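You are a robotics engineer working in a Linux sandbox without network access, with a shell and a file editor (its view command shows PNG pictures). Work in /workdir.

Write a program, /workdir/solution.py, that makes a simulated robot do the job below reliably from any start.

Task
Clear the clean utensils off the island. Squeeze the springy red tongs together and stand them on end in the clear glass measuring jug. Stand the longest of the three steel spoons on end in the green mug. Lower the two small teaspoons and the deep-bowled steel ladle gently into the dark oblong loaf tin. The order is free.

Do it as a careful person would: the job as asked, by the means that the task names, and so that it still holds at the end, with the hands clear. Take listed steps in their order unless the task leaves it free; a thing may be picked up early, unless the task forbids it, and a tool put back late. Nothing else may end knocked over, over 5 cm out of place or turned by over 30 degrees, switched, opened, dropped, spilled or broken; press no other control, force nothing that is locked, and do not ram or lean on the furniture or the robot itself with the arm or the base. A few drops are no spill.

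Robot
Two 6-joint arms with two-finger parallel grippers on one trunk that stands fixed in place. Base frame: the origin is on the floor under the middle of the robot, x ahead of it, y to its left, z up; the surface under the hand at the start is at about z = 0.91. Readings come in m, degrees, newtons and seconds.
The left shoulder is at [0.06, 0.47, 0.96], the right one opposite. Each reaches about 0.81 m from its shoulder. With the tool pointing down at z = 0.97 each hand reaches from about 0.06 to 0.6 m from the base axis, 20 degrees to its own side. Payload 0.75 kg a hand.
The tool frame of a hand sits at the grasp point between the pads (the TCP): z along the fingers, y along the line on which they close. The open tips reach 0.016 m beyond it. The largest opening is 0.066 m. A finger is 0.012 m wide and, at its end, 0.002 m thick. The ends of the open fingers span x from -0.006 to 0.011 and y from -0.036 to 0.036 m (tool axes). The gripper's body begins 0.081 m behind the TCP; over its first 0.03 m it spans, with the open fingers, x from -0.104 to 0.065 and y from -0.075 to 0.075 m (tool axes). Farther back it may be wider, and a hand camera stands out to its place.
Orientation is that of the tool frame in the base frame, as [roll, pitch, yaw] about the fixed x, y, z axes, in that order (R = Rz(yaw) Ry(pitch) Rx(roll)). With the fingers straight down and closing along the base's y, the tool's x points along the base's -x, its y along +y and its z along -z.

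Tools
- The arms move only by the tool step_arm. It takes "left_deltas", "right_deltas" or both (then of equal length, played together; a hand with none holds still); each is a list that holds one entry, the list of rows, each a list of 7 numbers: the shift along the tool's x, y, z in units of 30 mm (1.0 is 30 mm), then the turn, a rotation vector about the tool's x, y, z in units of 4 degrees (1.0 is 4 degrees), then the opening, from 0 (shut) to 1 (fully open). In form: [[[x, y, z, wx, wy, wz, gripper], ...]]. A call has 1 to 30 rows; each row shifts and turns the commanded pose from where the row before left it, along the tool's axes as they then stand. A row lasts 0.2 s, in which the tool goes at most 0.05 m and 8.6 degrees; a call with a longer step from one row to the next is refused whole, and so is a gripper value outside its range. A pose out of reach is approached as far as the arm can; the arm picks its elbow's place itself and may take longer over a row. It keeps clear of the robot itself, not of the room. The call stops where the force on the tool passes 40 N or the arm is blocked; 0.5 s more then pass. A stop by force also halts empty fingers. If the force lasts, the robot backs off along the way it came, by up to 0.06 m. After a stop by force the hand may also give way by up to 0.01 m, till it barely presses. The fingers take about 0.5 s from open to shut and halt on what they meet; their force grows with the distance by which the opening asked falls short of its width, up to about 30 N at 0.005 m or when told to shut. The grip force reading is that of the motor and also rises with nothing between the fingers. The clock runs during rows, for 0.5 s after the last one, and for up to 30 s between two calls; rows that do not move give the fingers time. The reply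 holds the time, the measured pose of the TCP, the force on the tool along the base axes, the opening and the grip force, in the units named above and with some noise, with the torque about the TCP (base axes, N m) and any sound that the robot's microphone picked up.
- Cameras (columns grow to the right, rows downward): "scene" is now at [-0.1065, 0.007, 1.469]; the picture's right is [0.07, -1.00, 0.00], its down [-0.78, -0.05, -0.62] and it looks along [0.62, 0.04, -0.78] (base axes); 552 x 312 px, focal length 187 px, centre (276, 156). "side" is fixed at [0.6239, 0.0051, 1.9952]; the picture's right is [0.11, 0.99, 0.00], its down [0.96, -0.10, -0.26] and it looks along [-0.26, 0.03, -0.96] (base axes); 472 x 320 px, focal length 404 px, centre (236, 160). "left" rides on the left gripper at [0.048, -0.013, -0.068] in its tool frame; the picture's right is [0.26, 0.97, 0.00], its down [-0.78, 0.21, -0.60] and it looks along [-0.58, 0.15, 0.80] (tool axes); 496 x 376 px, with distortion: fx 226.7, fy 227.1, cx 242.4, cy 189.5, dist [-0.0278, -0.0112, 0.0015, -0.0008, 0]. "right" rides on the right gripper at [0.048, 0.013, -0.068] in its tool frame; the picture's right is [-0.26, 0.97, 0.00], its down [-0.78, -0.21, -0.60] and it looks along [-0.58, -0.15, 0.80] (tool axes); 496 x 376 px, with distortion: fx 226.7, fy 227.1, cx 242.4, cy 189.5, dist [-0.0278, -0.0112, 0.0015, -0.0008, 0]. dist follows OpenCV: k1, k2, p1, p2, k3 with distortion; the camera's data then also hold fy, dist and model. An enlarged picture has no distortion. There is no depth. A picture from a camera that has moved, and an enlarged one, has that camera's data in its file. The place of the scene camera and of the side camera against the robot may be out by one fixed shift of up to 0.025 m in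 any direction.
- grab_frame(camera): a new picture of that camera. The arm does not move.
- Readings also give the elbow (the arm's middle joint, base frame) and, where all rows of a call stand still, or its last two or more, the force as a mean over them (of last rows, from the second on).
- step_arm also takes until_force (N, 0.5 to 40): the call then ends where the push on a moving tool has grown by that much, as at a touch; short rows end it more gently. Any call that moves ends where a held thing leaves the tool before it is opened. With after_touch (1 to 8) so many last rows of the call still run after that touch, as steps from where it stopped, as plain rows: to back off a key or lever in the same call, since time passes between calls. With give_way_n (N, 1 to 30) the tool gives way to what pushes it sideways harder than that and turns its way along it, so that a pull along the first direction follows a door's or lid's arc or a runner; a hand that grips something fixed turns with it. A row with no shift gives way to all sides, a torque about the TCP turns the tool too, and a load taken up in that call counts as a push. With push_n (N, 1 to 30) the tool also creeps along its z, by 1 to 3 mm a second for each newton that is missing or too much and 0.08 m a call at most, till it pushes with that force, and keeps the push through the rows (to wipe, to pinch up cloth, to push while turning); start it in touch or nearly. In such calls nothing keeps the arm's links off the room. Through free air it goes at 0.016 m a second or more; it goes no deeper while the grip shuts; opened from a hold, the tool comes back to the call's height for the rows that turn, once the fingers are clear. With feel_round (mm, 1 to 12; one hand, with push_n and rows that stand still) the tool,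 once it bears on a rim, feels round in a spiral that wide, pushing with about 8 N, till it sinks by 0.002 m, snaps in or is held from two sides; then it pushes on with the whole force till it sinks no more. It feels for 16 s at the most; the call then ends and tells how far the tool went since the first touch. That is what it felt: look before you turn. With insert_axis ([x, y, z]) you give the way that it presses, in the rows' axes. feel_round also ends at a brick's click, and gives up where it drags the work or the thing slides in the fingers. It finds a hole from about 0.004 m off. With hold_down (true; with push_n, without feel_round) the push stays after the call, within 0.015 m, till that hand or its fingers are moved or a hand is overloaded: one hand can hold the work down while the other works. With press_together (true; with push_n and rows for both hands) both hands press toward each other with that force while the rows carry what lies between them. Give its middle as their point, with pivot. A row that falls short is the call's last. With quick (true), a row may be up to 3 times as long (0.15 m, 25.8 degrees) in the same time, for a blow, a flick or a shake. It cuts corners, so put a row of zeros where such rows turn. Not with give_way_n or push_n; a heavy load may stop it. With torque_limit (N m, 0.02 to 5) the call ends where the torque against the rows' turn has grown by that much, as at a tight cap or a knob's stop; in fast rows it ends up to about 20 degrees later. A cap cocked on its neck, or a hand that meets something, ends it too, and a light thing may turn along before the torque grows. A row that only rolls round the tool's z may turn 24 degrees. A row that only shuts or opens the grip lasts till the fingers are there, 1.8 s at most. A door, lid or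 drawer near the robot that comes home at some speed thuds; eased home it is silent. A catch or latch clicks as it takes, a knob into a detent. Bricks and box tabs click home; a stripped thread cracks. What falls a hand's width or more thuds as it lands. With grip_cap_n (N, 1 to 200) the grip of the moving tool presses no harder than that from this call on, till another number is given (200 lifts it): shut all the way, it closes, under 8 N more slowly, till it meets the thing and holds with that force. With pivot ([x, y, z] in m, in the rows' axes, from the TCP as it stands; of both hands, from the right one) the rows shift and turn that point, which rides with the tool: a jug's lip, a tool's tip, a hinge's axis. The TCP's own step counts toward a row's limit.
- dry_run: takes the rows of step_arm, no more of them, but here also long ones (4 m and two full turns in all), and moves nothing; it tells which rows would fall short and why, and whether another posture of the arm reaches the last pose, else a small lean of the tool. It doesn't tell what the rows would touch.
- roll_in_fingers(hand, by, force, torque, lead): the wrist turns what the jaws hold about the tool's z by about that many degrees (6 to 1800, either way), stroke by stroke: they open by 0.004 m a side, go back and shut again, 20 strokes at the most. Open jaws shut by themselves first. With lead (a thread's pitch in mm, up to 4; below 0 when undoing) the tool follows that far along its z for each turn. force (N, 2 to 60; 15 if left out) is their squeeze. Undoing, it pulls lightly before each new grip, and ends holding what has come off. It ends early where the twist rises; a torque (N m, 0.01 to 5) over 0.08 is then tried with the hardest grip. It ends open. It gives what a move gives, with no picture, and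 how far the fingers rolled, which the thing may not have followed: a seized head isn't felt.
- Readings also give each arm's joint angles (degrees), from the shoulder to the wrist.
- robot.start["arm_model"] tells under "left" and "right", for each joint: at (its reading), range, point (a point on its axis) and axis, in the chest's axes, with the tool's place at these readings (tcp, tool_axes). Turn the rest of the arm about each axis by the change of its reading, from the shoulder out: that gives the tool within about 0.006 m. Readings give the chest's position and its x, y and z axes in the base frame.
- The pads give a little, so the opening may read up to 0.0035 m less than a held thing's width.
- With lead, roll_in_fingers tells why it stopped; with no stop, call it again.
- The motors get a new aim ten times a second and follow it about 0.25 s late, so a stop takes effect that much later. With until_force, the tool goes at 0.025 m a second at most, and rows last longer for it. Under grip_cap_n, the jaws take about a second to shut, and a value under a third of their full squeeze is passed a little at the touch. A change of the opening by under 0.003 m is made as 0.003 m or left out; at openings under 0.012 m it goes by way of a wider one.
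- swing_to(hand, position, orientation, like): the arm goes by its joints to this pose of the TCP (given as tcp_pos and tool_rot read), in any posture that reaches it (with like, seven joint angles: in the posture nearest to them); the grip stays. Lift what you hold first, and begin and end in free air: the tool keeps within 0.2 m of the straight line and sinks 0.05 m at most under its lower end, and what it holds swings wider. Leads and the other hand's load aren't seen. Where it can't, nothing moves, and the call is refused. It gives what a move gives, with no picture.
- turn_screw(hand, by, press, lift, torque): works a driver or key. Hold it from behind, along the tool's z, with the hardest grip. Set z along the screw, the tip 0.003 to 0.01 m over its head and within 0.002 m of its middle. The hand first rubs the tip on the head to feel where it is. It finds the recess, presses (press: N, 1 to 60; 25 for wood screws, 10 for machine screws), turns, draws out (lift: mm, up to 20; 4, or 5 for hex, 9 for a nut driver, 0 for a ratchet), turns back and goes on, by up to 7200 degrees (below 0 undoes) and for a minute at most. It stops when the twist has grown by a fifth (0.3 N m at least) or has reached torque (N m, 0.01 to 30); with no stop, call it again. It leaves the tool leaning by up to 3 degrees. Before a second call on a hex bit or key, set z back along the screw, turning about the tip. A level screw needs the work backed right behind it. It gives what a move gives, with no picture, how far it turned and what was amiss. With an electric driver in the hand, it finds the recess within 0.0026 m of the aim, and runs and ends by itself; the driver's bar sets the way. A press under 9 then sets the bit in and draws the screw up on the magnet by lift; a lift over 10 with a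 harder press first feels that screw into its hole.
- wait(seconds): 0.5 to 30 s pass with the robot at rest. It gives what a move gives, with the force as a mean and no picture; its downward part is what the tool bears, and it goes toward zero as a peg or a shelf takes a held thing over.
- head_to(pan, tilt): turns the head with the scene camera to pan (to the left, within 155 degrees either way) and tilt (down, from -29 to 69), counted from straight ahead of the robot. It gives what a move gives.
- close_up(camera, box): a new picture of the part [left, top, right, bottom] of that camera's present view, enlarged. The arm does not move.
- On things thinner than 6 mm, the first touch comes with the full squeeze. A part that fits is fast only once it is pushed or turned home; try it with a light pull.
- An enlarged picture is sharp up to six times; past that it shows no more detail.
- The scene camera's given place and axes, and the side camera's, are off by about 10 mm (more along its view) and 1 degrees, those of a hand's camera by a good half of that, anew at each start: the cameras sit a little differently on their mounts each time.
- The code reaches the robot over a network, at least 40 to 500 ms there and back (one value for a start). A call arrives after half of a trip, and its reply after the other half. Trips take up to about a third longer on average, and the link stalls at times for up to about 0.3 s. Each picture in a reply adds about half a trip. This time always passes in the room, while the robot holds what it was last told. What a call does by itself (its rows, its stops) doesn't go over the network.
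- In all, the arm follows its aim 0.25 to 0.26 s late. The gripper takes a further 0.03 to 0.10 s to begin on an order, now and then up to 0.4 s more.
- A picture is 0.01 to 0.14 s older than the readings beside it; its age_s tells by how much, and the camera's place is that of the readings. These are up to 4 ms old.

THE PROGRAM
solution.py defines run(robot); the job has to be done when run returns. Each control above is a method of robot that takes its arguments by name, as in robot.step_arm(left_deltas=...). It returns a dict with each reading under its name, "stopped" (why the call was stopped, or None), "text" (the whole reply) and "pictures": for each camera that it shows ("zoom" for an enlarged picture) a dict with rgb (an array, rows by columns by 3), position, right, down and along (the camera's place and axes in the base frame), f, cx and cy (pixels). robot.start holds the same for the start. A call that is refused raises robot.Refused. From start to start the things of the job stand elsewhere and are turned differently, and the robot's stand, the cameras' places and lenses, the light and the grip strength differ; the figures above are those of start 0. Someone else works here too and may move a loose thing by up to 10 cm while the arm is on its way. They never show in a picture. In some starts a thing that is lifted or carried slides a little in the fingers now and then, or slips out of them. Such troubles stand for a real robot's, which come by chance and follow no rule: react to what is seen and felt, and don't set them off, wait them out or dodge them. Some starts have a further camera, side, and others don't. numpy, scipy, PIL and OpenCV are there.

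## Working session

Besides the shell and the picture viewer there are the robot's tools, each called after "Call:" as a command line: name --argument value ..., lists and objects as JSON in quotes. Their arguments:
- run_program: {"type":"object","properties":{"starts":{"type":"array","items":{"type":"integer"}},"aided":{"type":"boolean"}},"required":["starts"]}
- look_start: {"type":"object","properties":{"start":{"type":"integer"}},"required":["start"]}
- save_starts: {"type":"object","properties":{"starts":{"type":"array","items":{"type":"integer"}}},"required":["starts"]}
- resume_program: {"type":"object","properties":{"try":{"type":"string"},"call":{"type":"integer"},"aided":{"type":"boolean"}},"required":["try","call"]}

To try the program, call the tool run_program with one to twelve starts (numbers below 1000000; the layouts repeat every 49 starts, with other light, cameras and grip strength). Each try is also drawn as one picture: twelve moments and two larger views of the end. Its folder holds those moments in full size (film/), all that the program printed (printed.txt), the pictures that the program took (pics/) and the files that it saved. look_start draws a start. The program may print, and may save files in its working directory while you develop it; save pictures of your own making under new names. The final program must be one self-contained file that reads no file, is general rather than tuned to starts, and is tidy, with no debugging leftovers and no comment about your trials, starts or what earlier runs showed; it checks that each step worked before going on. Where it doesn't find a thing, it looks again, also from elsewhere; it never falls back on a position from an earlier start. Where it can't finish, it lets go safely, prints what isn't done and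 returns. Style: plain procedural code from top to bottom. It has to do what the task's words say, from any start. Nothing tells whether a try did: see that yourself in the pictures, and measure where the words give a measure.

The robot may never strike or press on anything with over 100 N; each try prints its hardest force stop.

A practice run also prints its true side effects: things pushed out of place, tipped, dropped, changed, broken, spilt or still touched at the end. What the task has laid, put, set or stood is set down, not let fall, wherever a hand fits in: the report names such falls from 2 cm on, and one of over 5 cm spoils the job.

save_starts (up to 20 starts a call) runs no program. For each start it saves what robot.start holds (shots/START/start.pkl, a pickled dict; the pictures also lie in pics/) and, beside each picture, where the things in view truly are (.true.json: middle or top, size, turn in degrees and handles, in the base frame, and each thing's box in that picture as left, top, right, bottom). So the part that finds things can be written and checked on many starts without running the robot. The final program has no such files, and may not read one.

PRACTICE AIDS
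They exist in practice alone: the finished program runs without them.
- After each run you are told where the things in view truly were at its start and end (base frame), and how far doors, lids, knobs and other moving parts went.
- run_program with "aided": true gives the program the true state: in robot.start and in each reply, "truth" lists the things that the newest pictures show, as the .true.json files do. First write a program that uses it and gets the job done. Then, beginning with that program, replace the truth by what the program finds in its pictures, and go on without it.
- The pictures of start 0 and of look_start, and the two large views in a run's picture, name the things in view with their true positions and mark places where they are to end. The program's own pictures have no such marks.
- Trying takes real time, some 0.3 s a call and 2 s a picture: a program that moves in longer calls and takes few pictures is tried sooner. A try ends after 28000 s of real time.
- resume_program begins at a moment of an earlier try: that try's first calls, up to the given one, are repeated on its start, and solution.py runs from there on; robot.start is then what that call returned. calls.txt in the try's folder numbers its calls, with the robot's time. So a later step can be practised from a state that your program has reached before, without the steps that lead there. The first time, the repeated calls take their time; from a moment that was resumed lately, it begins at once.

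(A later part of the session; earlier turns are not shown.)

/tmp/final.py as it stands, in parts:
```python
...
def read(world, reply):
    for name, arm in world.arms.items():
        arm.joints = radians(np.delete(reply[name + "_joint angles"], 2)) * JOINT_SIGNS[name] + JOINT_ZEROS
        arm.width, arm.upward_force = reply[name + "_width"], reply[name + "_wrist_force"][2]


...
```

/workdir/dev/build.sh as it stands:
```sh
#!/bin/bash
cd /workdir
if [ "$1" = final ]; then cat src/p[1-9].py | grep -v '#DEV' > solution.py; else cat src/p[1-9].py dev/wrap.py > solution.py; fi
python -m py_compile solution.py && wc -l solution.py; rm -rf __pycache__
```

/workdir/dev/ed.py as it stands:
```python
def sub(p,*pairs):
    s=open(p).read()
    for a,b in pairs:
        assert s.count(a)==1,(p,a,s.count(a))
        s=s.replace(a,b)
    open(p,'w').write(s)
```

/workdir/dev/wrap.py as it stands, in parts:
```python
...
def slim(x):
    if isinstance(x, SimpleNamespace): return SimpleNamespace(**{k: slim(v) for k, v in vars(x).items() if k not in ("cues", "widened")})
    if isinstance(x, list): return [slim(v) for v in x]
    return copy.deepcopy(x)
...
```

```bash
cd /workdir; python - <<'E'
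exec(open('dev/ed.py').read())
sub('dev/wrap.py',('''    if isinstance(x, list): return''','''    if isinstance(x, Hold): return SimpleNamespace(**x._asdict())
    if isinstance(x, list): return'''))
E
dev/build.sh; cat src/p2.py
```

```text
1537 solution.py
# ---------------------------------------------------------------- models of the things
# A model has a row for each point: position, tangent, cue and weight (below 0: the cue should be
# absent). The origin is on the table under the thing's middle; x points to the bowl or the tips.

EDGE, BUSY, SHARP, RED, GREEN, BLUE, DARK = -1, 8, 9, 10, 11, 12, 13
FULL_CUE = 200


def part(points, cue, weight):
    """Model rows for a run of points that share a cue and a weight."""
    points = np.asarray(points, float)
    tangents = np.gradient(points, axis=0) if len(points) > 1 else np.ones((1, 3))
    return np.c_[points, tangents, np.full(len(points), cue), np.full(len(points), weight / len(points))]


def line(x, y, z):
    return np.stack(np.broadcast_arrays(x, y, z), -1).astype(float)


def arc(long, wide, z, count, half_angle=None, x=0.0):
    """Points on a level ellipse, up to half_angle degrees either side of the x axis."""
    half = radians(half_angle or 180 - 180 / count)
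    angles = np.linspace(-half, half, count)
    return line(x + long * np.cos(angles), wide * np.sin(angles), z)


def rolled(roll, height, slope):
    """A turn about a line that rises along x."""
    axis = pose(z=height, pitch=-slope)
    return axis @ pose(roll=roll) @ inv(axis)


def strip(middle, half, roll, weight):
    """A flat handle: two edges with a clear table beside them."""
    return [piece for side in (-1, 1) for piece in (
        part(middle + side * line(0, half * np.cos(roll), half * np.sin(roll)), EDGE, weight / 2),
        part(middle + side * line(0, half + 0.01, 0), SHARP, -weight / 2))]


def spoon_model(size, roll):
    """The long spoon has size 1; the teaspoons are smaller copies of it."""
    def placed(points):
        return size * carried(rolled(roll, 0.0085, 0.07), points)

    x = np.linspace(-0.088, 0.027, 10)
    half = np.interp(x, [-0.07, -0.026, 0.027], [0.0057, 0.0036, 0.0023])
    z = np.interp(x, [-0.07, -0.026, 0, 0.027], [0.0018, 0.0095, 0.0142, 0.0177])
    return np.vstack(strip(placed(line(x, 0, z)), half * size, roll, 0.42) + [
        part(placed(line(-0.0945, [-0.002, 0.002], 0.003)), EDGE, 0.1),
        part(placed(line([-0.106, -0.114], 0, 0.003)), SHARP, -0.15),
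        part(placed(arc(0.031, 0.0195, 0.013, 16, 150, 0.0635)), EDGE, 0.48),
        part(placed(arc(0.043, 0.033, 0.011, 10, 140, 0.0635)), SHARP, -0.2)])


def ladle_model(roll):
    """The ladle lies on its hook and on the edge of its bowl, and can roll about the two."""
    turn = lifted(rolled(roll, 0.025, 0.1), -0.005 * abs(np.sin(roll)))
    x = np.linspace(-0.08, 0.05, 12)
    half = np.interp(x, [-0.08, -0.03, 0.02], [0.0081, 0.0055, 0.0046])
    z = np.interp(x, [-0.08, -0.02, 0.02, 0.05], [0.031, 0.0147, 0.0048, 0.0012])
    return np.vstack(strip(carried(turn, line(x, 0, z)), half, roll, 0.42) + [
        part(carried(turn @ pose(-0.087, 0, 0.0165, roll=pi / 2), arc(0.0125, 0.0125, 0, 10)), BUSY, 0.14),
        part(line(-0.116, [-0.01, 0.01], 0.018), SHARP, -0.1),
        part(carried(turn @ pose(0.07, 0, 0.032, pitch=radians(-71)), arc(0.028, 0.028, 0, 14, 150)), EDGE, 0.36),
        part(carried(turn, line(0.085, [0, 0.012, -0.012, 0], [0.03, 0.035, 0.035, 0.045])), BUSY, 0.08),
        part(arc(0.05, 0.05, 0.025, 7, 90, 0.075), SHARP, -0.2)])


def tongs_model(gape):
    """Red grips and tips with bare steel between them; gape is half the distance of the tips."""
    pieces = [part([[-0.125, 0, 0.028], [-0.14, 0, 0.015]], RED, 0.08)]
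    for side in (-1, 1):
        for x, beside, weight in ((np.linspace(-0.099, 0.037, 16), 0, 0.27), (np.linspace(0.09, 0.135, 8), 0, 0.19),
                                  (np.array([0.044, 0.046, 0.081, 0.083, 0.142, 0.146]), 0, -0.14),
                                  (np.linspace(-0.1, 0.13, 6), 0.028, -0.1)):
            y = side * (np.interp(x, [-0.127, 0.142], [0.0065, gape]) + beside)
            across, up = np.resize([[-2, -7], [2, 7], [2, -7], [-2, 7]], (len(x), 2)).T / 1000
            pieces.append(part(line(x, y + across, 0.015 + up), RED, weight))
    return np.vstack(pieces)


def oblong(long, wide, z, count):
    """Points along the four sides of a level rectangle with these half widths."""
    along = np.linspace(-0.85, 0.85, count)
    return [edge for side in (-1, 1) for edge in (line(long * along, side * wide, z),
                                                  line(side * long, wide * along, z))]


def tin_model():
    return np.vstack([part(edge, cue, weight)
                      for grow, cue, weight in ((0, EDGE, 0.15), (-0.006, DARK, 0.1), (0.007, DARK, -0.08))
                      for edge in oblong(0.125 + grow, 0.065 + grow, 0.07, 6)])


def flanks(foot, top, low, high, weight):
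    """The outline of something round, whose model is always turned to face the camera."""
    return [part(line(0, side * np.linspace(foot, top, 6), np.linspace(low, high, 6)), EDGE, weight / 2)
            for side in (-1, 1)]


def mug_model():
    return np.vstack(flanks(0.0378, 0.039, 0.012, 0.085, 0.16) + [
        part(arc(0.038, 0.038, 0.0955, 16), EDGE, 0.3),
        part(arc(0.036, 0.036, 0.001, 7, 70), EDGE, 0.12),
        part(np.vstack([arc(0.039, 0.039, z, 5, 55) for z in (0.012, 0.05, 0.086)]), GREEN, 0.42),
        part(np.vstack([arc(0.02, 0.02, 0.095, 5), arc(0.05, 0.05, 0, 5, 70)]), GREEN, -0.3)])


def jug_model():
    return np.vstack(flanks(0.0405, 0.0525, 0.012, 0.105, 0.26) + [
        part(arc(0.054, 0.054, 0.119, 24), EDGE, 0.38),
        part(arc(0.0385, 0.0385, 0.002, 20), EDGE, 0.36),
        part(np.vstack([arc(0.02, 0.02, 0.007, 6), arc(0.053, 0.053, 0, 6, 70)]), BUSY, -0.3)])


def bowl_model():
    """The blue sugar bowl is no part of the job, but it stands close enough to be in the fingers' way."""
    return np.vstack([part(arc(0.047, 0.047, 0.072, 36), EDGE, 0.45),
                      part(np.vstack([arc(0.035, 0.035, 0.012, 7, 70), arc(0.046, 0.046, 0.06, 9, 70)]), BLUE, 0.55),
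                      part(np.vstack([arc(0.025, 0.025, 0.072, 5), arc(0.05, 0.05, 0, 7, 90)]), BLUE, -0.5)])


# The rolls about its length at which a thing can lie, and a model for each roll that it can have.
SIDEWAYS = (-1.45, 1.45)
LYING = {"ladle": (0, -0.7, 0.7) + SIDEWAYS, "spoon": (0, pi), "teaspoon": (0, pi)}
MODELS = {"tin": {0: tin_model()}, "mug": {0: mug_model()}, "jug": {0: jug_model()}, "bowl": {0: bowl_model()},
          "tongs": {0: tongs_model(0.0345)}, "ladle": {roll: ladle_model(roll) for roll in LYING["ladle"]},
          "spoon": {roll: spoon_model(1, roll) for roll in LYING["spoon"] + SIDEWAYS},
          "teaspoon": {roll: spoon_model(0.74, roll) for roll in LYING["teaspoon"] + SIDEWAYS}}
HANDLES = {"mug": carried(pose(z=0.047, roll=pi / 2), arc(0.032, 0.029, 0, 12, 80, 0.04)),
           "jug": between(np.array([[0.052, 0, 0.104], [0.094, 0, 0.102], [0.09, 0, 0.032]]), np.linspace(0, 2, 13))}
SPOUT = between(np.array([[-0.047, -0.028, 0.118], [-0.069, 0, 0.114], [-0.047, 0.028, 0.118]]), np.linspace(0, 2, 10))
# The clear handle shows best at its root and its end; across from it the spout breaks the rim's circle.
HANDLE_MARKS = {"mug": part(HANDLES["mug"], GREEN, 1), "jug": np.vstack([
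    part(line(np.linspace(0.056, 0.075, 6), 0, 0.095), EDGE, 1), part(arc(0.004, 0.004, 0.032, 6, x=0.085), BUSY, 1),
    part(SPOUT, EDGE, 1), part(arc(-0.054, 0.054, 0.119, 5, 14), EDGE, -1)])}
ROUND = ("mug", "jug")
VESSELS = ("tin",) + ROUND
STEEL = ("ladle", "spoon", "teaspoon")


def new_thing(kind, frame, roll=0):
    return SimpleNamespace(kind=kind, pose=frame, roll=roll, placed=False, score=0.0, votes=0.0)


def model_of(thing):
    return MODELS[thing.kind][thing.roll]


def body_points(model):
    return model[model[:, 7] > 0, :3]


def handle_line(kind, roll, leg=0):
    """Where the bent handle of a rolled thing, or one leg of the tongs, runs in the thing's own frame."""
    bend = np.sin(roll) * (1 if kind == "ladle" else -0.32)
    return pose(y=0.016 * bend + 0.0197 * leg, yaw=0.34 * bend + 0.104 * leg)


def handle_of(thing, leg=0):
    return thing.pose @ handle_line(thing.kind, thing.roll, leg)


# ---------------------------------------------------------------- pictures

def given_camera(picture):
    """The camera's pose as the robot reports it."""
    frame = np.eye(4)
    axes = np.array([picture["right"], picture["down"], picture["along"]], float).T
    frame[:3, :3] = Rotation.from_matrix(axes).as_matrix()
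    frame[:3, 3] = picture["position"]
    return frame


def cue_maps(rgb):
    """How strongly each pixel shows: edges in eight directions, any edge, sharp edges, red, green, blue, dark."""
    smooth = cv2.GaussianBlur(rgb.astype(np.float32), (0, 0), 0.9)
    grey = smooth.mean(2)
    light = 8 * (cv2.dilate(grey, np.ones((7, 7))) + 12)
    across, down = cv2.Sobel(grey, cv2.CV_32F, 1, 0) / light, cv2.Sobel(grey, cv2.CV_32F, 0, 1) / light
    slope, direction = np.hypot(across, down), np.arctan2(down, across) + pi / 2
    busy = 1.2 * over(slope, 0.008) / (over(slope, 0.008) + 0.025)
    ridge = busy * (slope / (cv2.dilate(slope, np.ones((3, 3))) + 1e-6)) ** 1.5
    edges = [ridge * np.square(np.square(np.cos(direction - k * pi / 8))) for k in range(8)]
    (red, green, blue), brightest = np.moveaxis(smooth, 2, 0), smooth.max(2)
    tint = (blue - red) / (blue + red + 20)
    others = [(busy - 0.5) / 0.45,
              ((red - np.maximum(green, blue)) / (red + 10) - 0.25) / 0.2 * ((green - blue) / (red + 10) < 0.15),
              ((green - np.maximum(red, blue)) / (green + 10) - 0.1) / 0.15,
              (tint - np.median(tint) - 0.07) / 0.07,
              (0.55 - brightest / np.percentile(brightest, 85)) / 0.15]
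    return np.array([np.rint(FULL_CUE * cue) for cue in edges + [busy] + list(np.clip(others, 0, 1))], np.uint8)


def make_view(picture, camera):
    """A picture without distortion, with its camera's pose in the map and the pixels that count."""
    rgb, focal = picture["rgb"], picture["f"]
    if picture.get("dist") is not None:
        lens = np.array([[focal, 0, picture["cx"] - 0.5], [0, picture["fy"], picture["cy"] - 0.5], [0, 0, 1]])
        plain = lens.copy()
        plain[1, 1] = focal
        rgb = cv2.undistort(rgb, lens, np.array(picture["dist"], float), None, plain)
    seen = np.zeros(rgb.shape[:2], np.float32)
    seen[3:-3, 3:-3] = 1
    return SimpleNamespace(rgb=rgb, camera=camera, focal=focal, centre=np.array([picture["cx"], picture["cy"]]),
                           seen=seen, cues=cue_maps(rgb), widened={})


def only_new(view, earlier):
    """The view without the cues of what an earlier picture from the same place already showed."""
    now, then = (cv2.GaussianBlur(each.rgb.astype(np.float32), (0, 0), 1.0) + 10 for each in (view, earlier))
    size = now.shape[1::-1]
    drift = cv2.phaseCorrelate(then.mean(2), now.mean(2), cv2.createHanningWindow(size, cv2.CV_32F))[0]
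    then = cv2.warpAffine(then, np.c_[np.eye(2), drift], size, borderMode=cv2.BORDER_REPLICATE)
    then *= np.median(now / then, (0, 1))
    excess = np.maximum(now - cv2.dilate(then, None), cv2.erode(then, None) - now).max(2)
    change = np.clip(10 * excess / (np.maximum(now, then).max(2) + 20) - 0.5, 0, 1)
    return altered(view, cues=np.rint(view.cues * cv2.dilate(change, None)).astype(np.uint8), widened={})


def pixels_of(view, points):
    local = carried(inv(view.camera), points)
    return np.clip(view.centre + view.focal * local[..., :2] / np.maximum(local[..., 2:], 1e-3), -5000, 5000)


def widened(view, radius):
    """The cue maps, spread so that a model some pixels off still meets them."""
    if radius not in view.widened:
        disc = cv2.getStructuringElement(cv2.MORPH_ELLIPSE, (2 * radius + 1,) * 2)
        view.widened[radius] = np.array([
            cv2.GaussianBlur(cue if index in (BUSY, SHARP) else cv2.dilate(cue, disc), (0, 0), 0.6 + 0.5 * radius)
            for index, cue in enumerate(view.cues)])
    return view.widened[radius]


def match(view, model, poses, radius=0, unseen=0.25):
    """How well the model fits at each pose (1 at best), and how much of it is in sight."""
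    if poses.ndim == 3 and len(poses) > 500:
        return np.hstack([match(view, model, poses[first:first + 500], radius, unseen)
                          for first in range(0, len(poses), 500)])
    frames = (inv(view.camera) @ poses).astype(np.float32)
    model = model.astype(np.float32)
    points = carried(frames, model[:, :3])
    tangents = model[:, 3:6] @ np.swapaxes(frames[..., :3, :3], -1, -2)
    depth = np.maximum(points[..., 2], 1e-3)
    x, y = points[..., 0] / depth, points[..., 1] / depth
    direction = np.arctan2(tangents[..., 1] - y * tangents[..., 2], tangents[..., 0] - x * tangents[..., 2])
    cue = np.where(model[:, 6] == EDGE, np.rint(direction * (8 / pi)).astype(int) & 7, model[:, 6].astype(int))
    column = np.clip(x * view.focal + view.centre[0], 0, view.seen.shape[1] - 1).astype(int)
    row = np.clip(y * view.focal + view.centre[1], 0, view.seen.shape[0] - 1).astype(int)
    seen, wanted = view.seen[row, column], np.maximum(model[:, 7], 0)
    score = (widened(view, radius)[cue, row, column] * seen) @ model[:, 7] / FULL_CUE
    return score + unseen * (1 - seen) @ wanted, seen @ wanted


def facing(view, kind, frame):
    """The pose at which a thing's model is seen: round vessels are turned to the camera."""
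    if kind not in ROUND:
        return frame
    x, y, z = np.moveaxis(place_of(frame), -1, 0)
    return pose(x, y, z, yaw=np.arctan2(view.camera[1, 3] - y, view.camera[0, 3] - x))


def outline(view, thing):
    points = body_points(model_of(thing))
    if thing.kind == "tin":
        points = np.vstack([points] + oblong(0.125, 0.065, 0.07, 2) + oblong(0.112, 0.05, 0, 2))
    return carried(facing(view, thing.kind, thing.pose), points)


def patch(view, points):
    """The convex patch of the picture that these points cover."""
    return cv2.fillConvexPoly(np.zeros_like(view.seen), cv2.convexHull(pixels_of(view, points).astype(np.int32)), 1)


def without(view, *clouds):
    """The view with the patches of these point clouds left out of all fits."""
    covered = np.max([np.zeros_like(view.seen)] + [patch(view, points) for points in clouds], 0)
    return altered(view, seen=view.seen * (1 - cv2.dilate(covered, np.ones((5, 5)))))


def without_things(view, things):
    """The view with these things left out of all fits."""
    clouds = [outline(view, thing) for thing in things if thing.kind in VESSELS]
    for thing in things:
        if thing.kind not in VESSELS:
            x = np.tile(body_points(model_of(thing))[:, 0], 2)
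            points = np.vstack([outline(view, thing) + [0, 0, z] for z in (-0.005, 0.005)])
            clouds += [points[(x >= start) & (x <= start + 0.055)] for start in np.sort(x)[::8]]
    return without(view, *clouds)


def fit_lying(view, guess, spread, height_spread=0.0, least=0.8, keep_roll=False):
    """The thing near this guess that fits the view best; its height can be left free too.
    Its score is the match of what is in sight, of which at least the given share counts."""
    reach = view.focal * spread / norm(place_of(guess.pose) - place_of(view.camera))
    levels = [min(radius, int(reach * 0.7) + 1) for radius in (6, 6, 3, 3, 1, 1, 1, 1, 0, 0)]
    rolls, fits = LYING.get(guess.kind, [0]), []
    for roll in [guess.roll] if keep_roll and guess.roll in rolls else rolls:
        model, start = MODELS[guess.kind][roll], handle_of(guess) @ inv(handle_line(guess.kind, roll))
        ray = place_of(inv(start) @ view.camera)

        def poses(rows):
            x, y, yaw, z = np.moveaxis(rows, -1, 0)
            return start @ pose(x + z * ray[0] / ray[2], y + z * ray[1] / ray[2], z, yaw=yaw)

        def rate(rows, radius):
            return match(view, model, facing(view, guess.kind, poses(rows)), radius)[0]

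        wider = spread + 0.004 * (roll != guess.roll)
        best = search(rate, np.zeros(4), [wider, wider, wider * 9, height_spread], levels, 300)[0]
        fits.append((rate(best, 1) - 0.05 * (roll != 0), new_thing(guess.kind, poses(best), roll)))
    fit = max(fits, key=lambda entry: entry[0])[1]
    score, in_sight = match(view, model_of(fit), facing(view, fit.kind, fit.pose), 1, 0)
    return altered(fit, score=score / max(in_sight, least))


def identify(view, guess, keep_roll):
    """Fit a thing that isn't mapped yet. To pass for steel it also needs the end of a handle,
    a bowl that glints, and table of one colour all round."""
    fit = fit_lying(view, guess, 0.004, keep_roll=keep_roll)
    if fit.kind not in STEEL:
        return fit
    model = model_of(fit)
    points = body_points(model)
    end = match(view, part(points[points[:, 0] < 0.8 * points[:, 0].min()], BUSY, 1), fit.pose, 0, 0.6)[0]
    bowl = patch(view, carried(fit.pose, points[points[:, 0] > 0.55 * points[:, 0].max()]))
    grey, glint = view.rgb.min(2), 0.7
    if (bowl * view.seen).sum() > 0.6 * bowl.sum() + 10:
        table = np.percentile(grey[cv2.dilate(bowl, np.ones((25, 25))) > bowl], 80) + 1
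        dull, bright = np.percentile(grey[bowl * view.seen > 0], [10, 99]) / table
        glint = np.clip(min(bright - 1, 0.75 - dull) / 0.25, 0, 1)
    pixels = pixels_of(view, carried(fit.pose, model[model[:, 7] < 0, :3]))
    columns, rows = np.clip(pixels, 0, np.array(grey.shape[::-1]) - 1).astype(int).T
    red, _, blue = cv2.blur(view.rgb, (5, 5))[rows, columns][view.seen[rows, columns] > 0].T + 5.0
    tints = np.ptp(np.percentile(np.log(red / blue), [20, 80])) if len(red) else 0
    fit.score *= min(0.3 + end / 0.7, 1) * (0.6 + 0.4 * glint) * np.clip(1.3 - 1.5 * tints, 0.6, 1)
    return altered(fit, score=fit.score - 0.04 * (fit.roll != 0))


def wrong_size(view, fit):
    """Whether a spoon of the other size, with its bowl in the same place, fits better."""
    if fit.kind not in ("spoon", "teaspoon"):
        return False
    kind, offset = ("teaspoon", 0.0165) if fit.kind == "spoon" else ("spoon", -0.0165)
    return identify(view, new_thing(kind, fit.pose @ pose(offset), fit.roll), True).score > fit.score


def candidates(view, kind, count, keep_roll=True):
    """The likeliest things of a kind anywhere within reach in this view."""
    step, side = {"tin": (0.01, 0.45), "bowl": (0.01, 0.7)}.get(kind, (0.005, 0.57))
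    x, y = np.mgrid[0.15:0.8:step, -side:side:step].reshape(2, -1)
    point, cue = {"tin": ([0, 0, 0.07], DARK), "mug": ([0, 0, 0.03], GREEN), "tongs": ([0, 0, 0.015], RED),
                  "jug": ([0, 0.054, 0.118], BUSY), "bowl": ([0, 0, 0], BLUE)}.get(kind, ([0, 0, 0.01], BUSY))
    likely = match(view, part([point], cue, 1), pose(x, y, TABLE), 6 if kind == "tongs" else 1, 0)[0]
    spots = np.c_[x, y][likely > (0.03 if kind == "jug" else 0.3)]
    if not len(spots):
        return []
    yaws = np.arange(0, {"tin": pi, "mug": 0.01, "jug": 0.01}.get(kind, 2 * pi), radians(6))
    upright = facing(view, kind, pose(*spots.T, TABLE))
    scores = np.array([match(view, MODELS[kind][0], upright @ pose(yaw=yaw), 2)[0] for yaw in yaws])
    found = []
    for _ in range(count):
        turn, spot = np.unravel_index(scores.argmax(), scores.shape)
        found.append(identify(view, new_thing(kind, upright[spot] @ pose(yaw=yaws[turn])), keep_roll))
        scores[np.ix_(np.cos(yaws - yaws[turn]) > 0.8, norm(spots - spots[spot], axis=1) < 0.03)] = -9
    return found


def turn_to_handle(view, vessel):
    """Turn a round vessel's pose so that its x axis points to the handle, by all views of it so far."""
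    frames = pose(*place_of(vessel.pose), yaw=np.arange(0, 2 * pi, 0.05))
    view = without_things(view, [vessel]) if vessel.kind == "mug" else view
    vessel.votes += match(view, HANDLE_MARKS[vessel.kind], frames, 1)[0]
    vessel.pose = frames[vessel.votes.argmax()]
```

```bash
cd /workdir; cat src/p3.py; cat dev/au.py
```

```text
# ---------------------------------------------------------------- calibration

def unhidden(view, thing, things):
    """The model of a thing in the map, without the points that the tin or the mug cover."""
    frame = facing(view, thing.kind, thing.pose)
    model = model_of(thing).copy()
    model[:, :3], model[:, 3:6] = carried(frame, model[:, :3]), model[:, 3:6] @ frame[:3, :3].T
    eye = place_of(view.camera)
    for other in things:
        nearer = norm(place_of(other.pose) - eye) < norm(place_of(frame) - eye) or thing.kind not in VESSELS
        if other.kind in ("tin", "mug") and other is not thing and nearer:
            hull = cv2.convexHull(pixels_of(view, outline(view, other)).astype(np.float32))
            model = model[[cv2.pointPolygonTest(hull, tuple(pixel), True) < -2
                           for pixel in pixels_of(view, model[:, :3])]]
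    return model


def register(view, things):
    """Find a hand camera's true pose from the mapped things; gives points in sight and how well they fit."""
    for spread, levels, count in (([0.012] * 3 + [0.06] * 3, [6, 6, 3, 3, 3, 1, 1], 2000),
                                  ([0.003] * 3 + [0.008] * 3, [1, 1, 1, 0, 0, 0, 0, 0, 0, 0, 0, 0], 400)):
        model, camera = np.vstack([unhidden(view, thing, things) for thing in things]), view.camera

        def rate(rows, radius):
            return match(view, model, camera @ inv(pose(*rows.T)) @ inv(camera), radius)[0]

        view.camera = camera @ pose(*search(rate, np.zeros(6), spread, levels, count)[0])
    points = np.array([row[:3] for row in model[model[:, 7] > 0][::9]
                       if match(view, np.r_[row[:7], 1][None], np.eye(4))[1]]).reshape(-1, 3)
    score, in_sight = match(view, model, np.eye(4), 0, 0)
    return points, score / max(in_sight, 2)


def calibrate(arm):
    """Fit the arm's joint offsets, its place in the map and its camera's seat to what it saw."""
    usual = np.r_[[0.05] * 6, [0.015, 0.015, 0.003, 0.004, 0.004, 0.012], [0.005, 0.005, 0.012, 0.008, 0.008, 0.008]]
    sighted = np.array([joints for joints, _, _ in arm.sightings])

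    def adopt(values):
        values = values * usual
        arm.offsets, arm.seat = values[:6], pose(*values[12:])
        arm.base = pose(0.4, 0, TABLE) @ pose(*values[6:12]) @ pose(-0.4, 0, -TABLE)

    def misses(values):
        adopt(values)
        errors = [values]
        for camera, (_, points, rays) in zip(tool_pose(arm, sighted) @ arm.mount @ arm.seat, arm.sightings):
            local = carried(inv(camera), points)
            errors.append((local[:, :2] / local[:, 2:] - rays).ravel() / 0.012)
        return np.concatenate(errors)

    adopt(least_squares(misses, np.zeros(18), loss="soft_l1", f_scale=1.5).x)


def is_calibrated(arm):
    return len(arm.sightings) >= 4


# audit: nudges of vessels and bystanders, falls at release
import pickle,sys,numpy as np
for d in sys.argv[1:]:
    try: L=[l for l in pickle.load(open(d+'/log.pkl','rb')) if l[0]!='keep']
    except Exception: continue
    notes=[x.split(' ',2) for x in open(d+'/notes.txt').read().split('\n') if x[:1].isdigit()]
    def ctx(i):
        k=[n[2].split()[0] for n in notes if int(n[0])<=i and n[1]=='plan']; s=[n[1] for n in notes if int(n[0])<i and n[1] in('look','down','touch','shut','held','in','set','inside','way','plan')]
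        return (k[-1] if k else '')+':'+(s[-1] if s else '')
    known={};out=[];zs={}
    for i,(n,kw,r) in enumerate(L):
        for t in r.get('truth',[]):
            nm=t['name']
            if nm in('teaspoon','spoon','tongs','sauce ladle'):
                if 'centre' in t: zs.setdefault(nm,[]).append((i+1,np.array(t['centre'])))
                continue
            if nm in('mug','measuring jug') and 'top' not in t: continue
            c=np.array(t.get('centre',t.get('top'))); 
            P=known.setdefault(nm,[]); 
            if nm=='ramekin' or not P:
                if all(np.linalg.norm(c-p)>0.04 for p in P): P.append(c); continue
            j=int(np.argmin([np.linalg.norm(c-p) for p in P])); e=np.linalg.norm(c-P[j])
            if e>0.0035: out.append('%s %.0fmm@%d(%s)'%(nm,e*1000,i+1,ctx(i+1))); P[j]=c
    falls=[]
    for n in notes:
        if n[1]=='set':
            i=int(n[0]); k=ctx(i).split(':')[0]; nm={'ladle':'sauce ladle'}.get(k,k)
            b=[(j,c) for j,c in zs.get(nm,[]) if j==i]; a=[(j,c) for j,c in zs.get(nm,[]) if i<j<=i+3]
            if b and a:
                r=L[i-1][2]; h='left' if 'left_deltas' in L[i-1][1] else 'right'
                c=min((c for j,c in b),key=lambda c:np.linalg.norm(c-r[h+'_tcp_pos'])); j=a[-1][0]
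                c2=min((x for jj,x in a if jj==j),key=lambda x:np.linalg.norm((x-c)[:2])); falls.append('%s %.0f'%(k[:3],(c[2]-c2[2])*1000))
    print(d[5:],'| falls',' '.join(falls),'|','; '.join(out))
```

Call:
run_program --starts '[150,151,152,153,154,155]' --aided false

```text
start 150: the program ran to its end; ended at 500 s after 287 calls; force stops 1, the hardest at 40 N; side effects: none; picture: runs/032_start150/film.png
truly, at the start (base frame, m): tongs middle [0.416, -0.248, 0.925], turned 90.0 degrees; measuring jug top [0.58, -0.13, 0.917], turned -90.0 degrees; spoon middle [0.416, 0.019, 0.919], turned 81.0 degrees; mug top [0.532, 0.074, 0.917], turned -108.0 degrees; teaspoon middle [0.504, 0.205, 0.917], turned -121.0 degrees; loaf tin middle [0.3, -0.13, 0.945], turned -90.0 degrees; teaspoon middle [0.302, 0.209, 0.917], turned -13.0 degrees; sauce ladle middle [0.51, -0.366, 0.94], turned 72.0 degrees; torch gas knob middle [0.525, 0.645, 1.058], turned to 0.0 degrees (shut 0.0, open 90.0); torch igniter middle [0.514, 0.675, 1.03], slid to -0.0 (shut 0.0, open 0.005); kitchen torch middle [0.534, 0.619, 0.98], turned -70.0 degrees; measuring jug middle [0.58, -0.107, 0.969], turned -90.0 degrees; sugar bowl middle [0.545, 0.4, 0.946], turned -90.0 degrees; baked custard middle [0.56, 0.515, 0.934], turned -60.0 degrees; mug middle [0.527, 0.057, 0.957], turned -108.0 degrees; kitchen timer dial middle [0.665, 0.48, 0.958], turned to 0.0 degrees (shut 0.0, open 355.0)
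truly, at the end (base frame, m): tongs middle [0.624, -0.132, 1.049], turned -169.0 degrees; measuring jug top [0.58, -0.13, 0.917], turned -90.0 degrees; spoon middle [0.546, 0.051, 0.993], turned 130.0 degrees; mug top [0.532, 0.074, 0.917], turned -108.0 degrees; teaspoon middle [0.314, -0.131, 0.921], turned -92.0 degrees; loaf tin middle [0.297, -0.129, 0.945], turned -89.0 degrees; teaspoon middle [0.279, -0.118, 0.921], turned -93.0 degrees; sauce ladle middle [0.293, -0.136, 0.941], turned 90.0 degrees; sugar bowl middle [0.545, 0.4, 0.946], turned -90.0 degrees; kitchen torch middle [0.534, 0.619, 0.98], turned -70.0 degrees; baked custard middle [0.56, 0.515, 0.934], turned -60.0 degrees
truly, parts that move: torch gas knob turns from 0 (shut) to 90 (open) degrees: 0 at the start, 0 to 0 on the way, 0 at the end; torch igniter slides from 0 (shut) to 5 (open) mm: -0 at the start, -0 to -0 on the way, -0 at the end; kitchen timer dial turns from 0 (shut) to 355 (open) degrees: 0 at the start, 0 to 0 on the way, 0 at the end
Setback: the left arm was stopped in row 8 (left hand): the held thing left the tool; the commanded pose is now the measured one.
Setback: the left arm was stopped in row 6 (left hand): the held thing left the tool; the commanded pose is now the measured one.

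start 151: the program ran to its end; ended at 353 s after 233 calls; force stops 0; side effects: none; picture: runs/032_start151/film.png
truly, at the start (base frame, m): tongs middle [0.449, -0.188, 0.925], turned -90.0 degrees; measuring jug top [0.58, -0.08, 0.917], turned -90.0 degrees; spoon middle [0.408, 0.165, 0.919], turned 79.0 degrees; mug top [0.656, 0.088, 0.917], turned 126.0 degrees; teaspoon middle [0.476, 0.163, 0.917], turned -87.0 degrees; loaf tin middle [0.3, -0.08, 0.945], turned -90.0 degrees; teaspoon middle [0.263, 0.142, 0.917], turned -59.0 degrees; sauce ladle middle [0.532, -0.294, 0.94], turned 89.0 degrees; measuring jug middle [0.58, -0.057, 0.969], turned -90.0 degrees; mug middle [0.645, 0.102, 0.957], turned 126.0 degrees; split vanilla pod middle [0.605, 0.229, 0.912], turned -98.0 degrees
truly, at the end (base frame, m): tongs middle [0.617, -0.055, 1.049], turned -132.0 degrees; measuring jug top [0.58, -0.08, 0.917], turned -90.0 degrees; spoon middle [0.674, 0.068, 0.993], turned 136.0 degrees; mug top [0.656, 0.088, 0.917], turned 126.0 degrees; teaspoon middle [0.318, -0.083, 0.921], turned -89.0 degrees; loaf tin middle [0.3, -0.08, 0.945], turned -90.0 degrees; teaspoon middle [0.283, -0.082, 0.921], turned -90.0 degrees; sauce ladle middle [0.295, -0.082, 0.943], turned 94.0 degrees; sugar bowl middle [0.545, 0.45, 0.946], turned -90.0 degrees; kitchen torch middle [0.534, 0.669, 0.98], turned -70.0 degrees; baked custard middle [0.56, 0.565, 0.934], turned -60.0 degrees
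truly, parts that move: torch gas knob turns from 0 (shut) to 90 (open) degrees: 0 at the start, 0 to 0 on the way, 0 at the end; kitchen timer dial turns from 0 (shut) to 355 (open) degrees: 0 at the start, 0 to 0 on the way, 0 at the end

start 152: the program ran to its end; ended at 360 s after 227 calls; force stops 0; side effects: none; picture: runs/032_start152/film.png
truly, at the start (base frame, m): tongs middle [0.437, -0.121, 0.925], turned 84.0 degrees; measuring jug top [0.58, -0.03, 0.917], turned -90.0 degrees; spoon middle [0.38, 0.216, 0.919], turned -85.0 degrees; mug top [0.56, 0.236, 0.917], turned -60.0 degrees; teaspoon middle [0.46, 0.24, 0.917], turned -90.0 degrees; loaf tin middle [0.3, -0.03, 0.945], turned -90.0 degrees; teaspoon middle [0.269, 0.163, 0.917], turned -28.0 degrees; sauce ladle middle [0.525, -0.212, 0.94], turned -90.0 degrees; mug middle [0.569, 0.221, 0.957], turned -60.0 degrees; measuring jug middle [0.58, -0.007, 0.969], turned -90.0 degrees; split vanilla pod middle [0.608, 0.28, 0.912], turned -95.0 degrees
truly, at the end (base frame, m): tongs middle [0.624, -0.026, 1.049], turned -160.0 degrees; measuring jug top [0.58, -0.03, 0.917], turned -90.0 degrees; spoon middle [0.588, 0.229, 0.994], turned -178.0 degrees; mug top [0.56, 0.236, 0.917], turned -60.0 degrees; teaspoon middle [0.281, -0.027, 0.921], turned -92.0 degrees; loaf tin middle [0.301, -0.03, 0.945], turned -90.0 degrees; teaspoon middle [0.323, -0.03, 0.921], turned -87.0 degrees; sauce ladle middle [0.283, -0.029, 0.938], turned -91.0 degrees; sugar bowl middle [0.545, 0.5, 0.946], turned -90.0 degrees; baked custard middle [0.56, 0.615, 0.934], turned -60.0 degrees; mug middle [0.569, 0.221, 0.957], turned -60.0 degrees
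truly, parts that move: torch gas knob turns from 0 (shut) to 90 (open) degrees: 0 at the start, 0 to 0 on the way, 0 at the end; kitchen timer dial turns from 0 (shut) to 355 (open) degrees: 0 at the start, 0 to 0 on the way, 0 at the end

start 153: the program ran to its end; ended at 397 s after 247 calls; force stops 0; side effects: none; picture: runs/032_start153/film.png
truly, at the start (base frame, m): tongs middle [0.423, -0.353, 0.925], turned 92.0 degrees; measuring jug top [0.599, -0.115, 0.917], turned -170.0 degrees; spoon middle [0.39, 0.03, 0.919], turned -90.0 degrees; mug top [0.489, 0.051, 0.917], turned -95.0 degrees; teaspoon middle [0.484, 0.175, 0.917], turned 12.0 degrees; loaf tin middle [0.283, -0.176, 0.945], turned 93.0 degrees; teaspoon middle [0.335, 0.093, 0.917], turned -93.0 degrees; sauce ladle middle [0.525, -0.411, 0.94], turned 79.0 degrees; torch gas knob middle [0.525, 0.595, 1.058], turned to 0.0 degrees (shut 0.0, open 90.0); torch igniter middle [0.514, 0.624, 1.03], slid to -0.0 (shut 0.0, open 0.005); kitchen torch middle [0.535, 0.569, 0.98], turned -70.0 degrees; baked custard middle [0.56, 0.465, 0.934], turned -60.0 degrees; sugar bowl middle [0.545, 0.35, 0.946], turned -90.0 degrees; mug middle [0.488, 0.033, 0.957], turned -95.0 degrees; measuring jug middle [0.622, -0.111, 0.969], turned -170.0 degrees; kitchen timer dial middle [0.665, 0.43, 0.958], turned to 0.0 degrees (shut 0.0, open 355.0)
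truly, at the end (base frame, m): tongs middle [0.643, -0.121, 1.049], turned -174.0 degrees; measuring jug top [0.599, -0.115, 0.917], turned -169.0 degrees; spoon middle [0.512, 0.037, 0.993], turned 151.0 degrees; mug top [0.489, 0.051, 0.917], turned -95.0 degrees; teaspoon middle [0.307, -0.147, 0.921], turned -84.0 degrees; loaf tin middle [0.286, -0.176, 0.945], turned 93.0 degrees; teaspoon middle [0.268, -0.171, 0.921], turned 97.0 degrees; sauce ladle middle [0.298, -0.172, 0.94], turned 88.0 degrees; kitchen torch middle [0.535, 0.569, 0.98], turned -70.0 degrees; sugar bowl middle [0.545, 0.35, 0.946], turned -90.0 degrees; baked custard middle [0.56, 0.465, 0.934], turned -60.0 degrees
truly, parts that move: torch gas knob turns from 0 (shut) to 90 (open) degrees: 0 at the start, 0 to 0 on the way, 0 at the end; torch igniter slides from 0 (shut) to 5 (open) mm: -0 at the start, -0 to -0 on the way, -0 at the end; kitchen timer dial turns from 0 (shut) to 355 (open) degrees: 0 at the start, 0 to 0 on the way, 0 at the end
Setback: there is no sign of the teaspoon at the mapped place.

start 154: the program ran to its end; ended at 487 s after 252 calls; force stops 0; side effects: none; picture: runs/032_start154/film.png
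truly, at the start (base frame, m): tongs middle [0.544, -0.191, 0.925], turned 82.0 degrees; measuring jug top [0.68, -0.08, 0.917], turned -90.0 degrees; spoon middle [0.512, 0.105, 0.919], turned -77.0 degrees; mug top [0.669, 0.146, 0.917], turned -72.0 degrees; teaspoon middle [0.597, 0.288, 0.917], turned -134.0 degrees; loaf tin middle [0.389, -0.111, 0.945], turned 90.0 degrees; teaspoon middle [0.391, 0.161, 0.917], turned -75.0 degrees; sauce ladle middle [0.63, -0.28, 0.94], turned 90.0 degrees
truly, at the end (base frame, m): tongs middle [0.694, -0.097, 1.053], turned 141.0 degrees; measuring jug top [0.68, -0.08, 0.917], turned -90.0 degrees; spoon middle [0.695, 0.142, 0.993], turned 175.0 degrees; mug top [0.669, 0.146, 0.917], turned -72.0 degrees; teaspoon middle [0.409, -0.087, 0.921], turned 89.0 degrees; loaf tin middle [0.387, -0.111, 0.945], turned 90.0 degrees; teaspoon middle [0.368, -0.101, 0.921], turned -100.0 degrees; sauce ladle middle [0.39, -0.11, 0.945], turned 91.0 degrees
truly, parts that move: kitchen timer dial turns from 0 (shut) to 355 (open) degrees: 0 at the start, 0 to 0 on the way, 0 at the end
Setback: there is no sign of the teaspoon at the mapped place.

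start 155: the program ran to its end; ended at 447 s after 286 calls; force stops 0; side effects: none; picture: runs/032_start155/film.png
truly, at the start (base frame, m): tongs middle [0.405, -0.085, 0.925], turned 90.0 degrees; measuring jug top [0.58, 0.02, 0.917], turned -90.0 degrees; spoon middle [0.417, 0.219, 0.919], turned -91.0 degrees; mug top [0.518, 0.229, 0.917], turned 35.0 degrees; teaspoon middle [0.486, 0.357, 0.917], turned 178.0 degrees; loaf tin middle [0.292, -0.041, 0.945], turned -89.0 degrees; teaspoon middle [0.304, 0.2, 0.917], turned 111.0 degrees; sauce ladle middle [0.483, -0.245, 0.94], turned 82.0 degrees; mug middle [0.533, 0.239, 0.957], turned 35.0 degrees; measuring jug middle [0.58, 0.043, 0.969], turned -90.0 degrees; split vanilla pod middle [0.605, 0.329, 0.912], turned -98.0 degrees
truly, at the end (base frame, m): tongs middle [0.608, 0.017, 1.053], turned -167.0 degrees; measuring jug top [0.58, 0.02, 0.917], turned -90.0 degrees; spoon middle [0.544, 0.225, 0.993], turned 172.0 degrees; mug top [0.518, 0.229, 0.917], turned 35.0 degrees; teaspoon middle [0.265, -0.046, 0.921], turned 100.0 degrees; loaf tin middle [0.29, -0.041, 0.945], turned -89.0 degrees; teaspoon middle [0.308, -0.041, 0.921], turned 84.0 degrees; sauce ladle middle [0.284, -0.043, 0.941], turned 98.0 degrees; sugar bowl middle [0.545, 0.55, 0.946], turned -90.0 degrees; mug middle [0.533, 0.239, 0.957], turned 35.0 degrees; baked custard middle [0.56, 0.665, 0.934], turned -60.0 degrees
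truly, parts that move: torch gas knob turns from 0 (shut) to 90 (open) degrees: 0 at the start, 0 to 0 on the way, 0 at the end; kitchen timer dial turns from 0 (shut) to 355 (open) degrees: 0 at the start, 0 to 0 on the way, 0 at the end
Setback: the left arm was stopped in row 8 (left hand): the held thing left the tool; the commanded pose is now the measured one.
Setback: the left arm was stopped in row 8 (left hand): the held thing left the tool; the commanded pose is now the measured one.
```

```bash
cd /workdir; grep -n 'STOP\|TROUBLE\|Error' runs/032_*/notes.txt | cut -c1-220; n=$(grep -n 'STOP.*force' runs/032_start150/notes.txt | head -1 | cut -d: -f1); sed -n "$((n-25)),$((n+10))p" runs/032_start150/notes.txt | cut -c1-200
```

```text
runs/032_start150/notes.txt:84:105 STOP stopped in row 8 (left hand): the held thing left the tool; the commanded pose is now the measured one
runs/032_start150/notes.txt:85:105 TROUBLE the left arm was stopped in row 8 (left hand): the held thing left the tool; the commanded pose is now the measured one
runs/032_start150/notes.txt:109:127 STOP stopped in row 1 (left hand): the force on the tool passed its limit at 40 N (the readings are from after the stop); the commanded pose is now the measured one
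runs/032_start150/notes.txt:183:200 STOP stopped in row 6 (left hand): the held thing left the tool; the commanded pose is now the measured one
runs/032_start150/notes.txt:184:200 TROUBLE the left arm was stopped in row 6 (left hand): the held thing left the tool; the commanded pose is now the measured one
runs/032_start153/notes.txt:73:95 TROUBLE there is no sign of the teaspoon at the mapped place
runs/032_start154/notes.txt:78:98 TROUBLE there is no sign of the teaspoon at the mapped place
runs/032_start155/notes.txt:45:65 STOP stopped in row 8 (left hand): the held thing left the tool; the commanded pose is now the measured one
runs/032_start155/notes.txt:46:65 TROUBLE the left arm was stopped in row 8 (left hand): the held thing left the tool; the commanded pose is now the measured one
runs/032_start155/notes.txt:111:124 STOP stopped in row 8 (left hand): the held thing left the tool; the commanded pose is now the measured one
runs/032_start155/notes.txt:112:124 TROUBLE the left arm was stopped in row 8 (left hand): the held thing left the tool; the commanded pose is now the measured one
105 STOP stopped in row 8 (left hand): the held thing left the tool; the commanded pose is now the measured one
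105 TROUBLE the left arm was stopped in row 8 (left hand): the held thing left the tool; the commanded pose is now the measured one
106 way None [0 0] 0 0.0
107 way None [0 0] 0 0.0
110 there tin 0.83 1.0 0.0036
110 there mug 0.83 1.0 0.0014
110 there tongs 0.9 0.68 0.0009
110 there jug 0.63 1.0 0.0031
110 there ladle 0.54 1.0 0.0038
110 there spoon 0.6 0.65 0.0006
110 there bowl 0.82 1.0 0.0021
111 find teaspoon None [(0.69), (0.68), (0.58), (0.42)] [(0.64)] (array([0.245, 0.228, 0.91 ]), 0)
111 plan teaspoon 5.1 1.7 ('left', 0, (-0.015), array([-18.,  -1.,   0.]))
111 way None [0 0] 0 0.0
116 sidestep [0. 0. 0.] 0.0 0.0 0.035 0.035
116 way None [0 0] 0 0.0
118 look 0.01 teaspoon 0.68 0 [ 0.0024 -0.0013  0.    ]
120 look 0.004 teaspoon 0.67 0 [ 0.0002 -0.0011  0.    ]
121 down [-0.0004 -0.0007 -0.0012]
122 down [ 0.0007  0.0011 -0.0005]
123 lower 0.0057 0.0055 8.4 0.0319
124 lower 0.0057 0.0058 8.0 0.0319
125 lower 0.0039 0.0016 17.8 0.0323
126 relieved 0.0022 14.5
126 touch 0.0016 [ 0.0018  0.0013 -0.0004]
127 STOP stopped in row 1 (left hand): the force on the tool passed its limit at 40 N (the readings are from after the stop); the commanded pose is now the measured one
128 shut 0.0055 [ 0.0009  0.0016 -0.0001]
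128 sidestep [0. 0. 0.] 0.0 0.0 0.035 0.035
131 held teaspoon 0 0.0055 1.02 0.83 [-3.  1. -0.  4. -0.]
131 placing 5.2 [0.01  0.015 0.072 0.074 3.125]
131 way teaspoon [0.   0.05] 0 0.0
135 held teaspoon 0 0.0055 1.21 1.06 [ 2. -0.  2.  1. -0.]
135 there tin 0.81 0.88 0.0035
136 in [ 0.0003  0.0004 -0.001 ] 2.9 0.0055
137 in [-0.0002 -0.0016  0.0071] 7.5 0.0055
138 in [-0.002   0.0029 -0.0085] -1.0 0.0055
```

View /workdir/runs/032_start150/film.png

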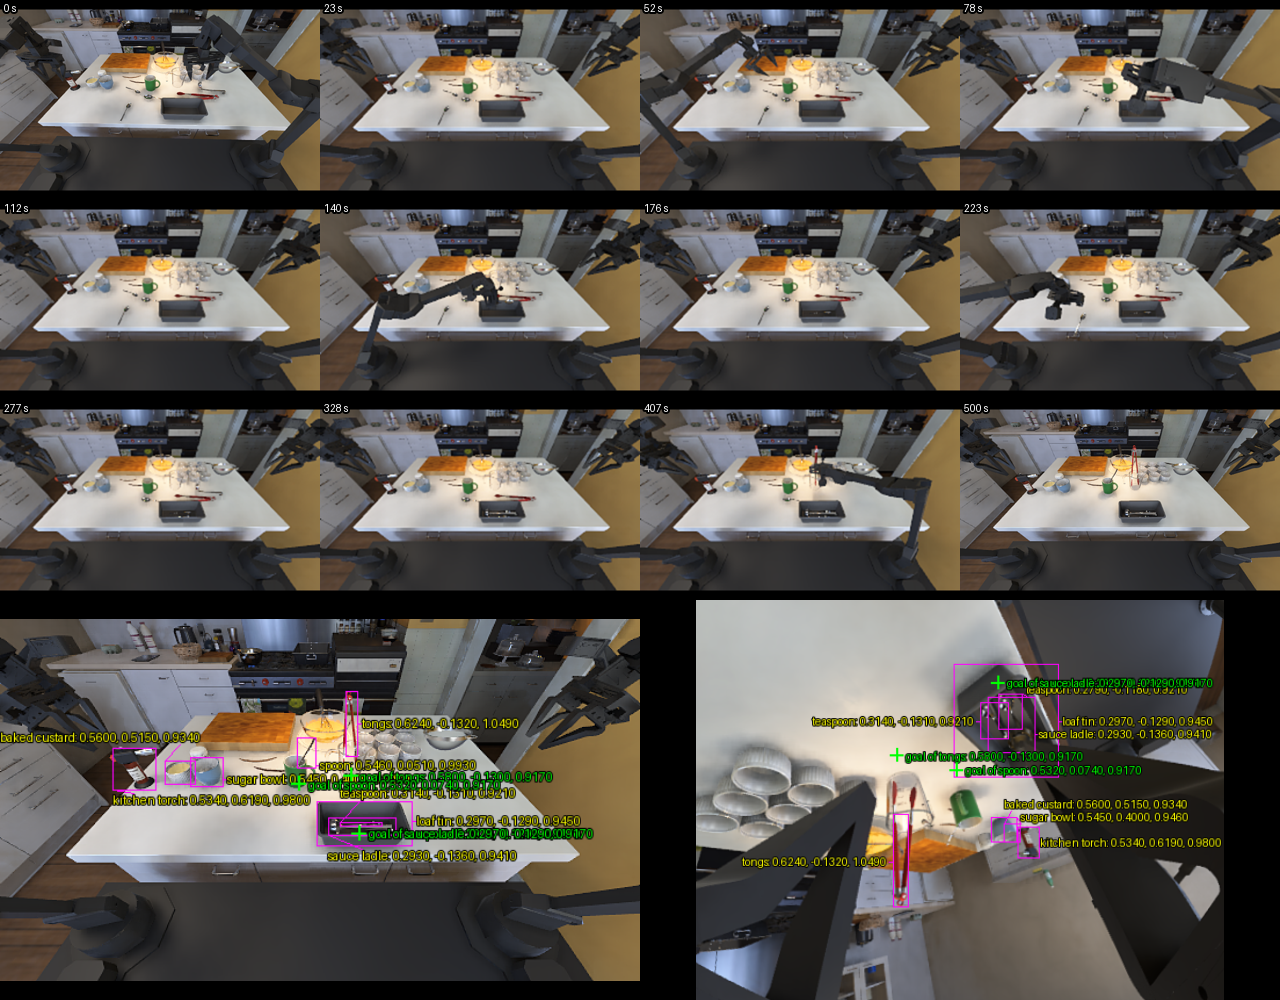

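```bash
cd /workdir; cp -r src old/src032; dev/build.sh final; cp solution.py old/solution032.py; grep -n 'note(\|keep(\|DEV\|open(\|pickle\|truth\|import ' solution.py; awk 'length>120' solution.py; grep -n '#' solution.py | cut -c1-140; python - <<'E'
import ast
t=ast.parse(open('/workdir/solution.py').read())
names=[n.id for n in ast.walk(t) if isinstance(n,ast.Name) and isinstance(n.ctx,ast.Load)]
for n in t.body:
    if isinstance(n,ast.FunctionDef):
        if n.name not in names: print('unused fn',n.name)
        st={x.id for x in ast.walk(n) if isinstance(x,ast.Name) and isinstance(x.ctx,ast.Store)}|{a.arg for a in n.args.args}
        ld={x.id for x in ast.walk(n) if isinstance(x,ast.Name) and isinstance(x.ctx,ast.Load)}
        if st-ld-{'_'}: print(n.name,'unused',st-ld-{'_'})
    if isinstance(n,ast.Assign):
        for x in ast.walk(n.targets[0]):
            if isinstance(x,ast.Name) and x.id not in names: print('unused const',x.id)
E
```

```text
1478 solution.py
9:from collections import namedtuple
10:from itertools import product
11:from types import SimpleNamespace
13:import cv2
14:import numpy as np
15:from numpy import degrees, pi, radians
16:from numpy.linalg import inv, norm
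17:from scipy.optimize import least_squares
18:from scipy.spatial import cKDTree
19:from scipy.spatial.transform import Rotation
29:# ---------------------------------------------------------------- geometry
87:# ---------------------------------------------------------------- the arms' kinematics
142:# ---------------------------------------------------------------- models of the things
143:# A model has a row for each point: position, tangent, cue and weight (below 0: the cue should be
144:# absent). The origin is on the table under the thing's middle; x points to the bowl or the tips.
264:# The rolls about its length at which a thing can lie, and a model for each roll that it can have.
274:# The clear handle shows best at its root and its end; across from it the spout breaks the rim's circle.
305:# ---------------------------------------------------------------- pictures
519:# ---------------------------------------------------------------- calibration
577:# ---------------------------------------------------------------- moving
701:# ---------------------------------------------------------------- planning
713:# A hold: the best place along the thing, how far from there is still good, the opening before the
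714:# grip and after it, the most that the shut fingers may read, the arm of the tongs that is
715:# taken alone (0 for the whole thing), and what speaks against this hold.
719:# To be moved across the table, a spoon may also be taken by its bowl, and the tongs go by one arm.
972:# ---------------------------------------------------------------- looking
975:# The score from which a fit is taken for the thing.
978:# Postures of the right arm from which its camera surveys the table; the first angle counts from
979:# the direction of the things. The left arm mirrors them.
1173:# ---------------------------------------------------------------- picking and placing
unused fn run
```

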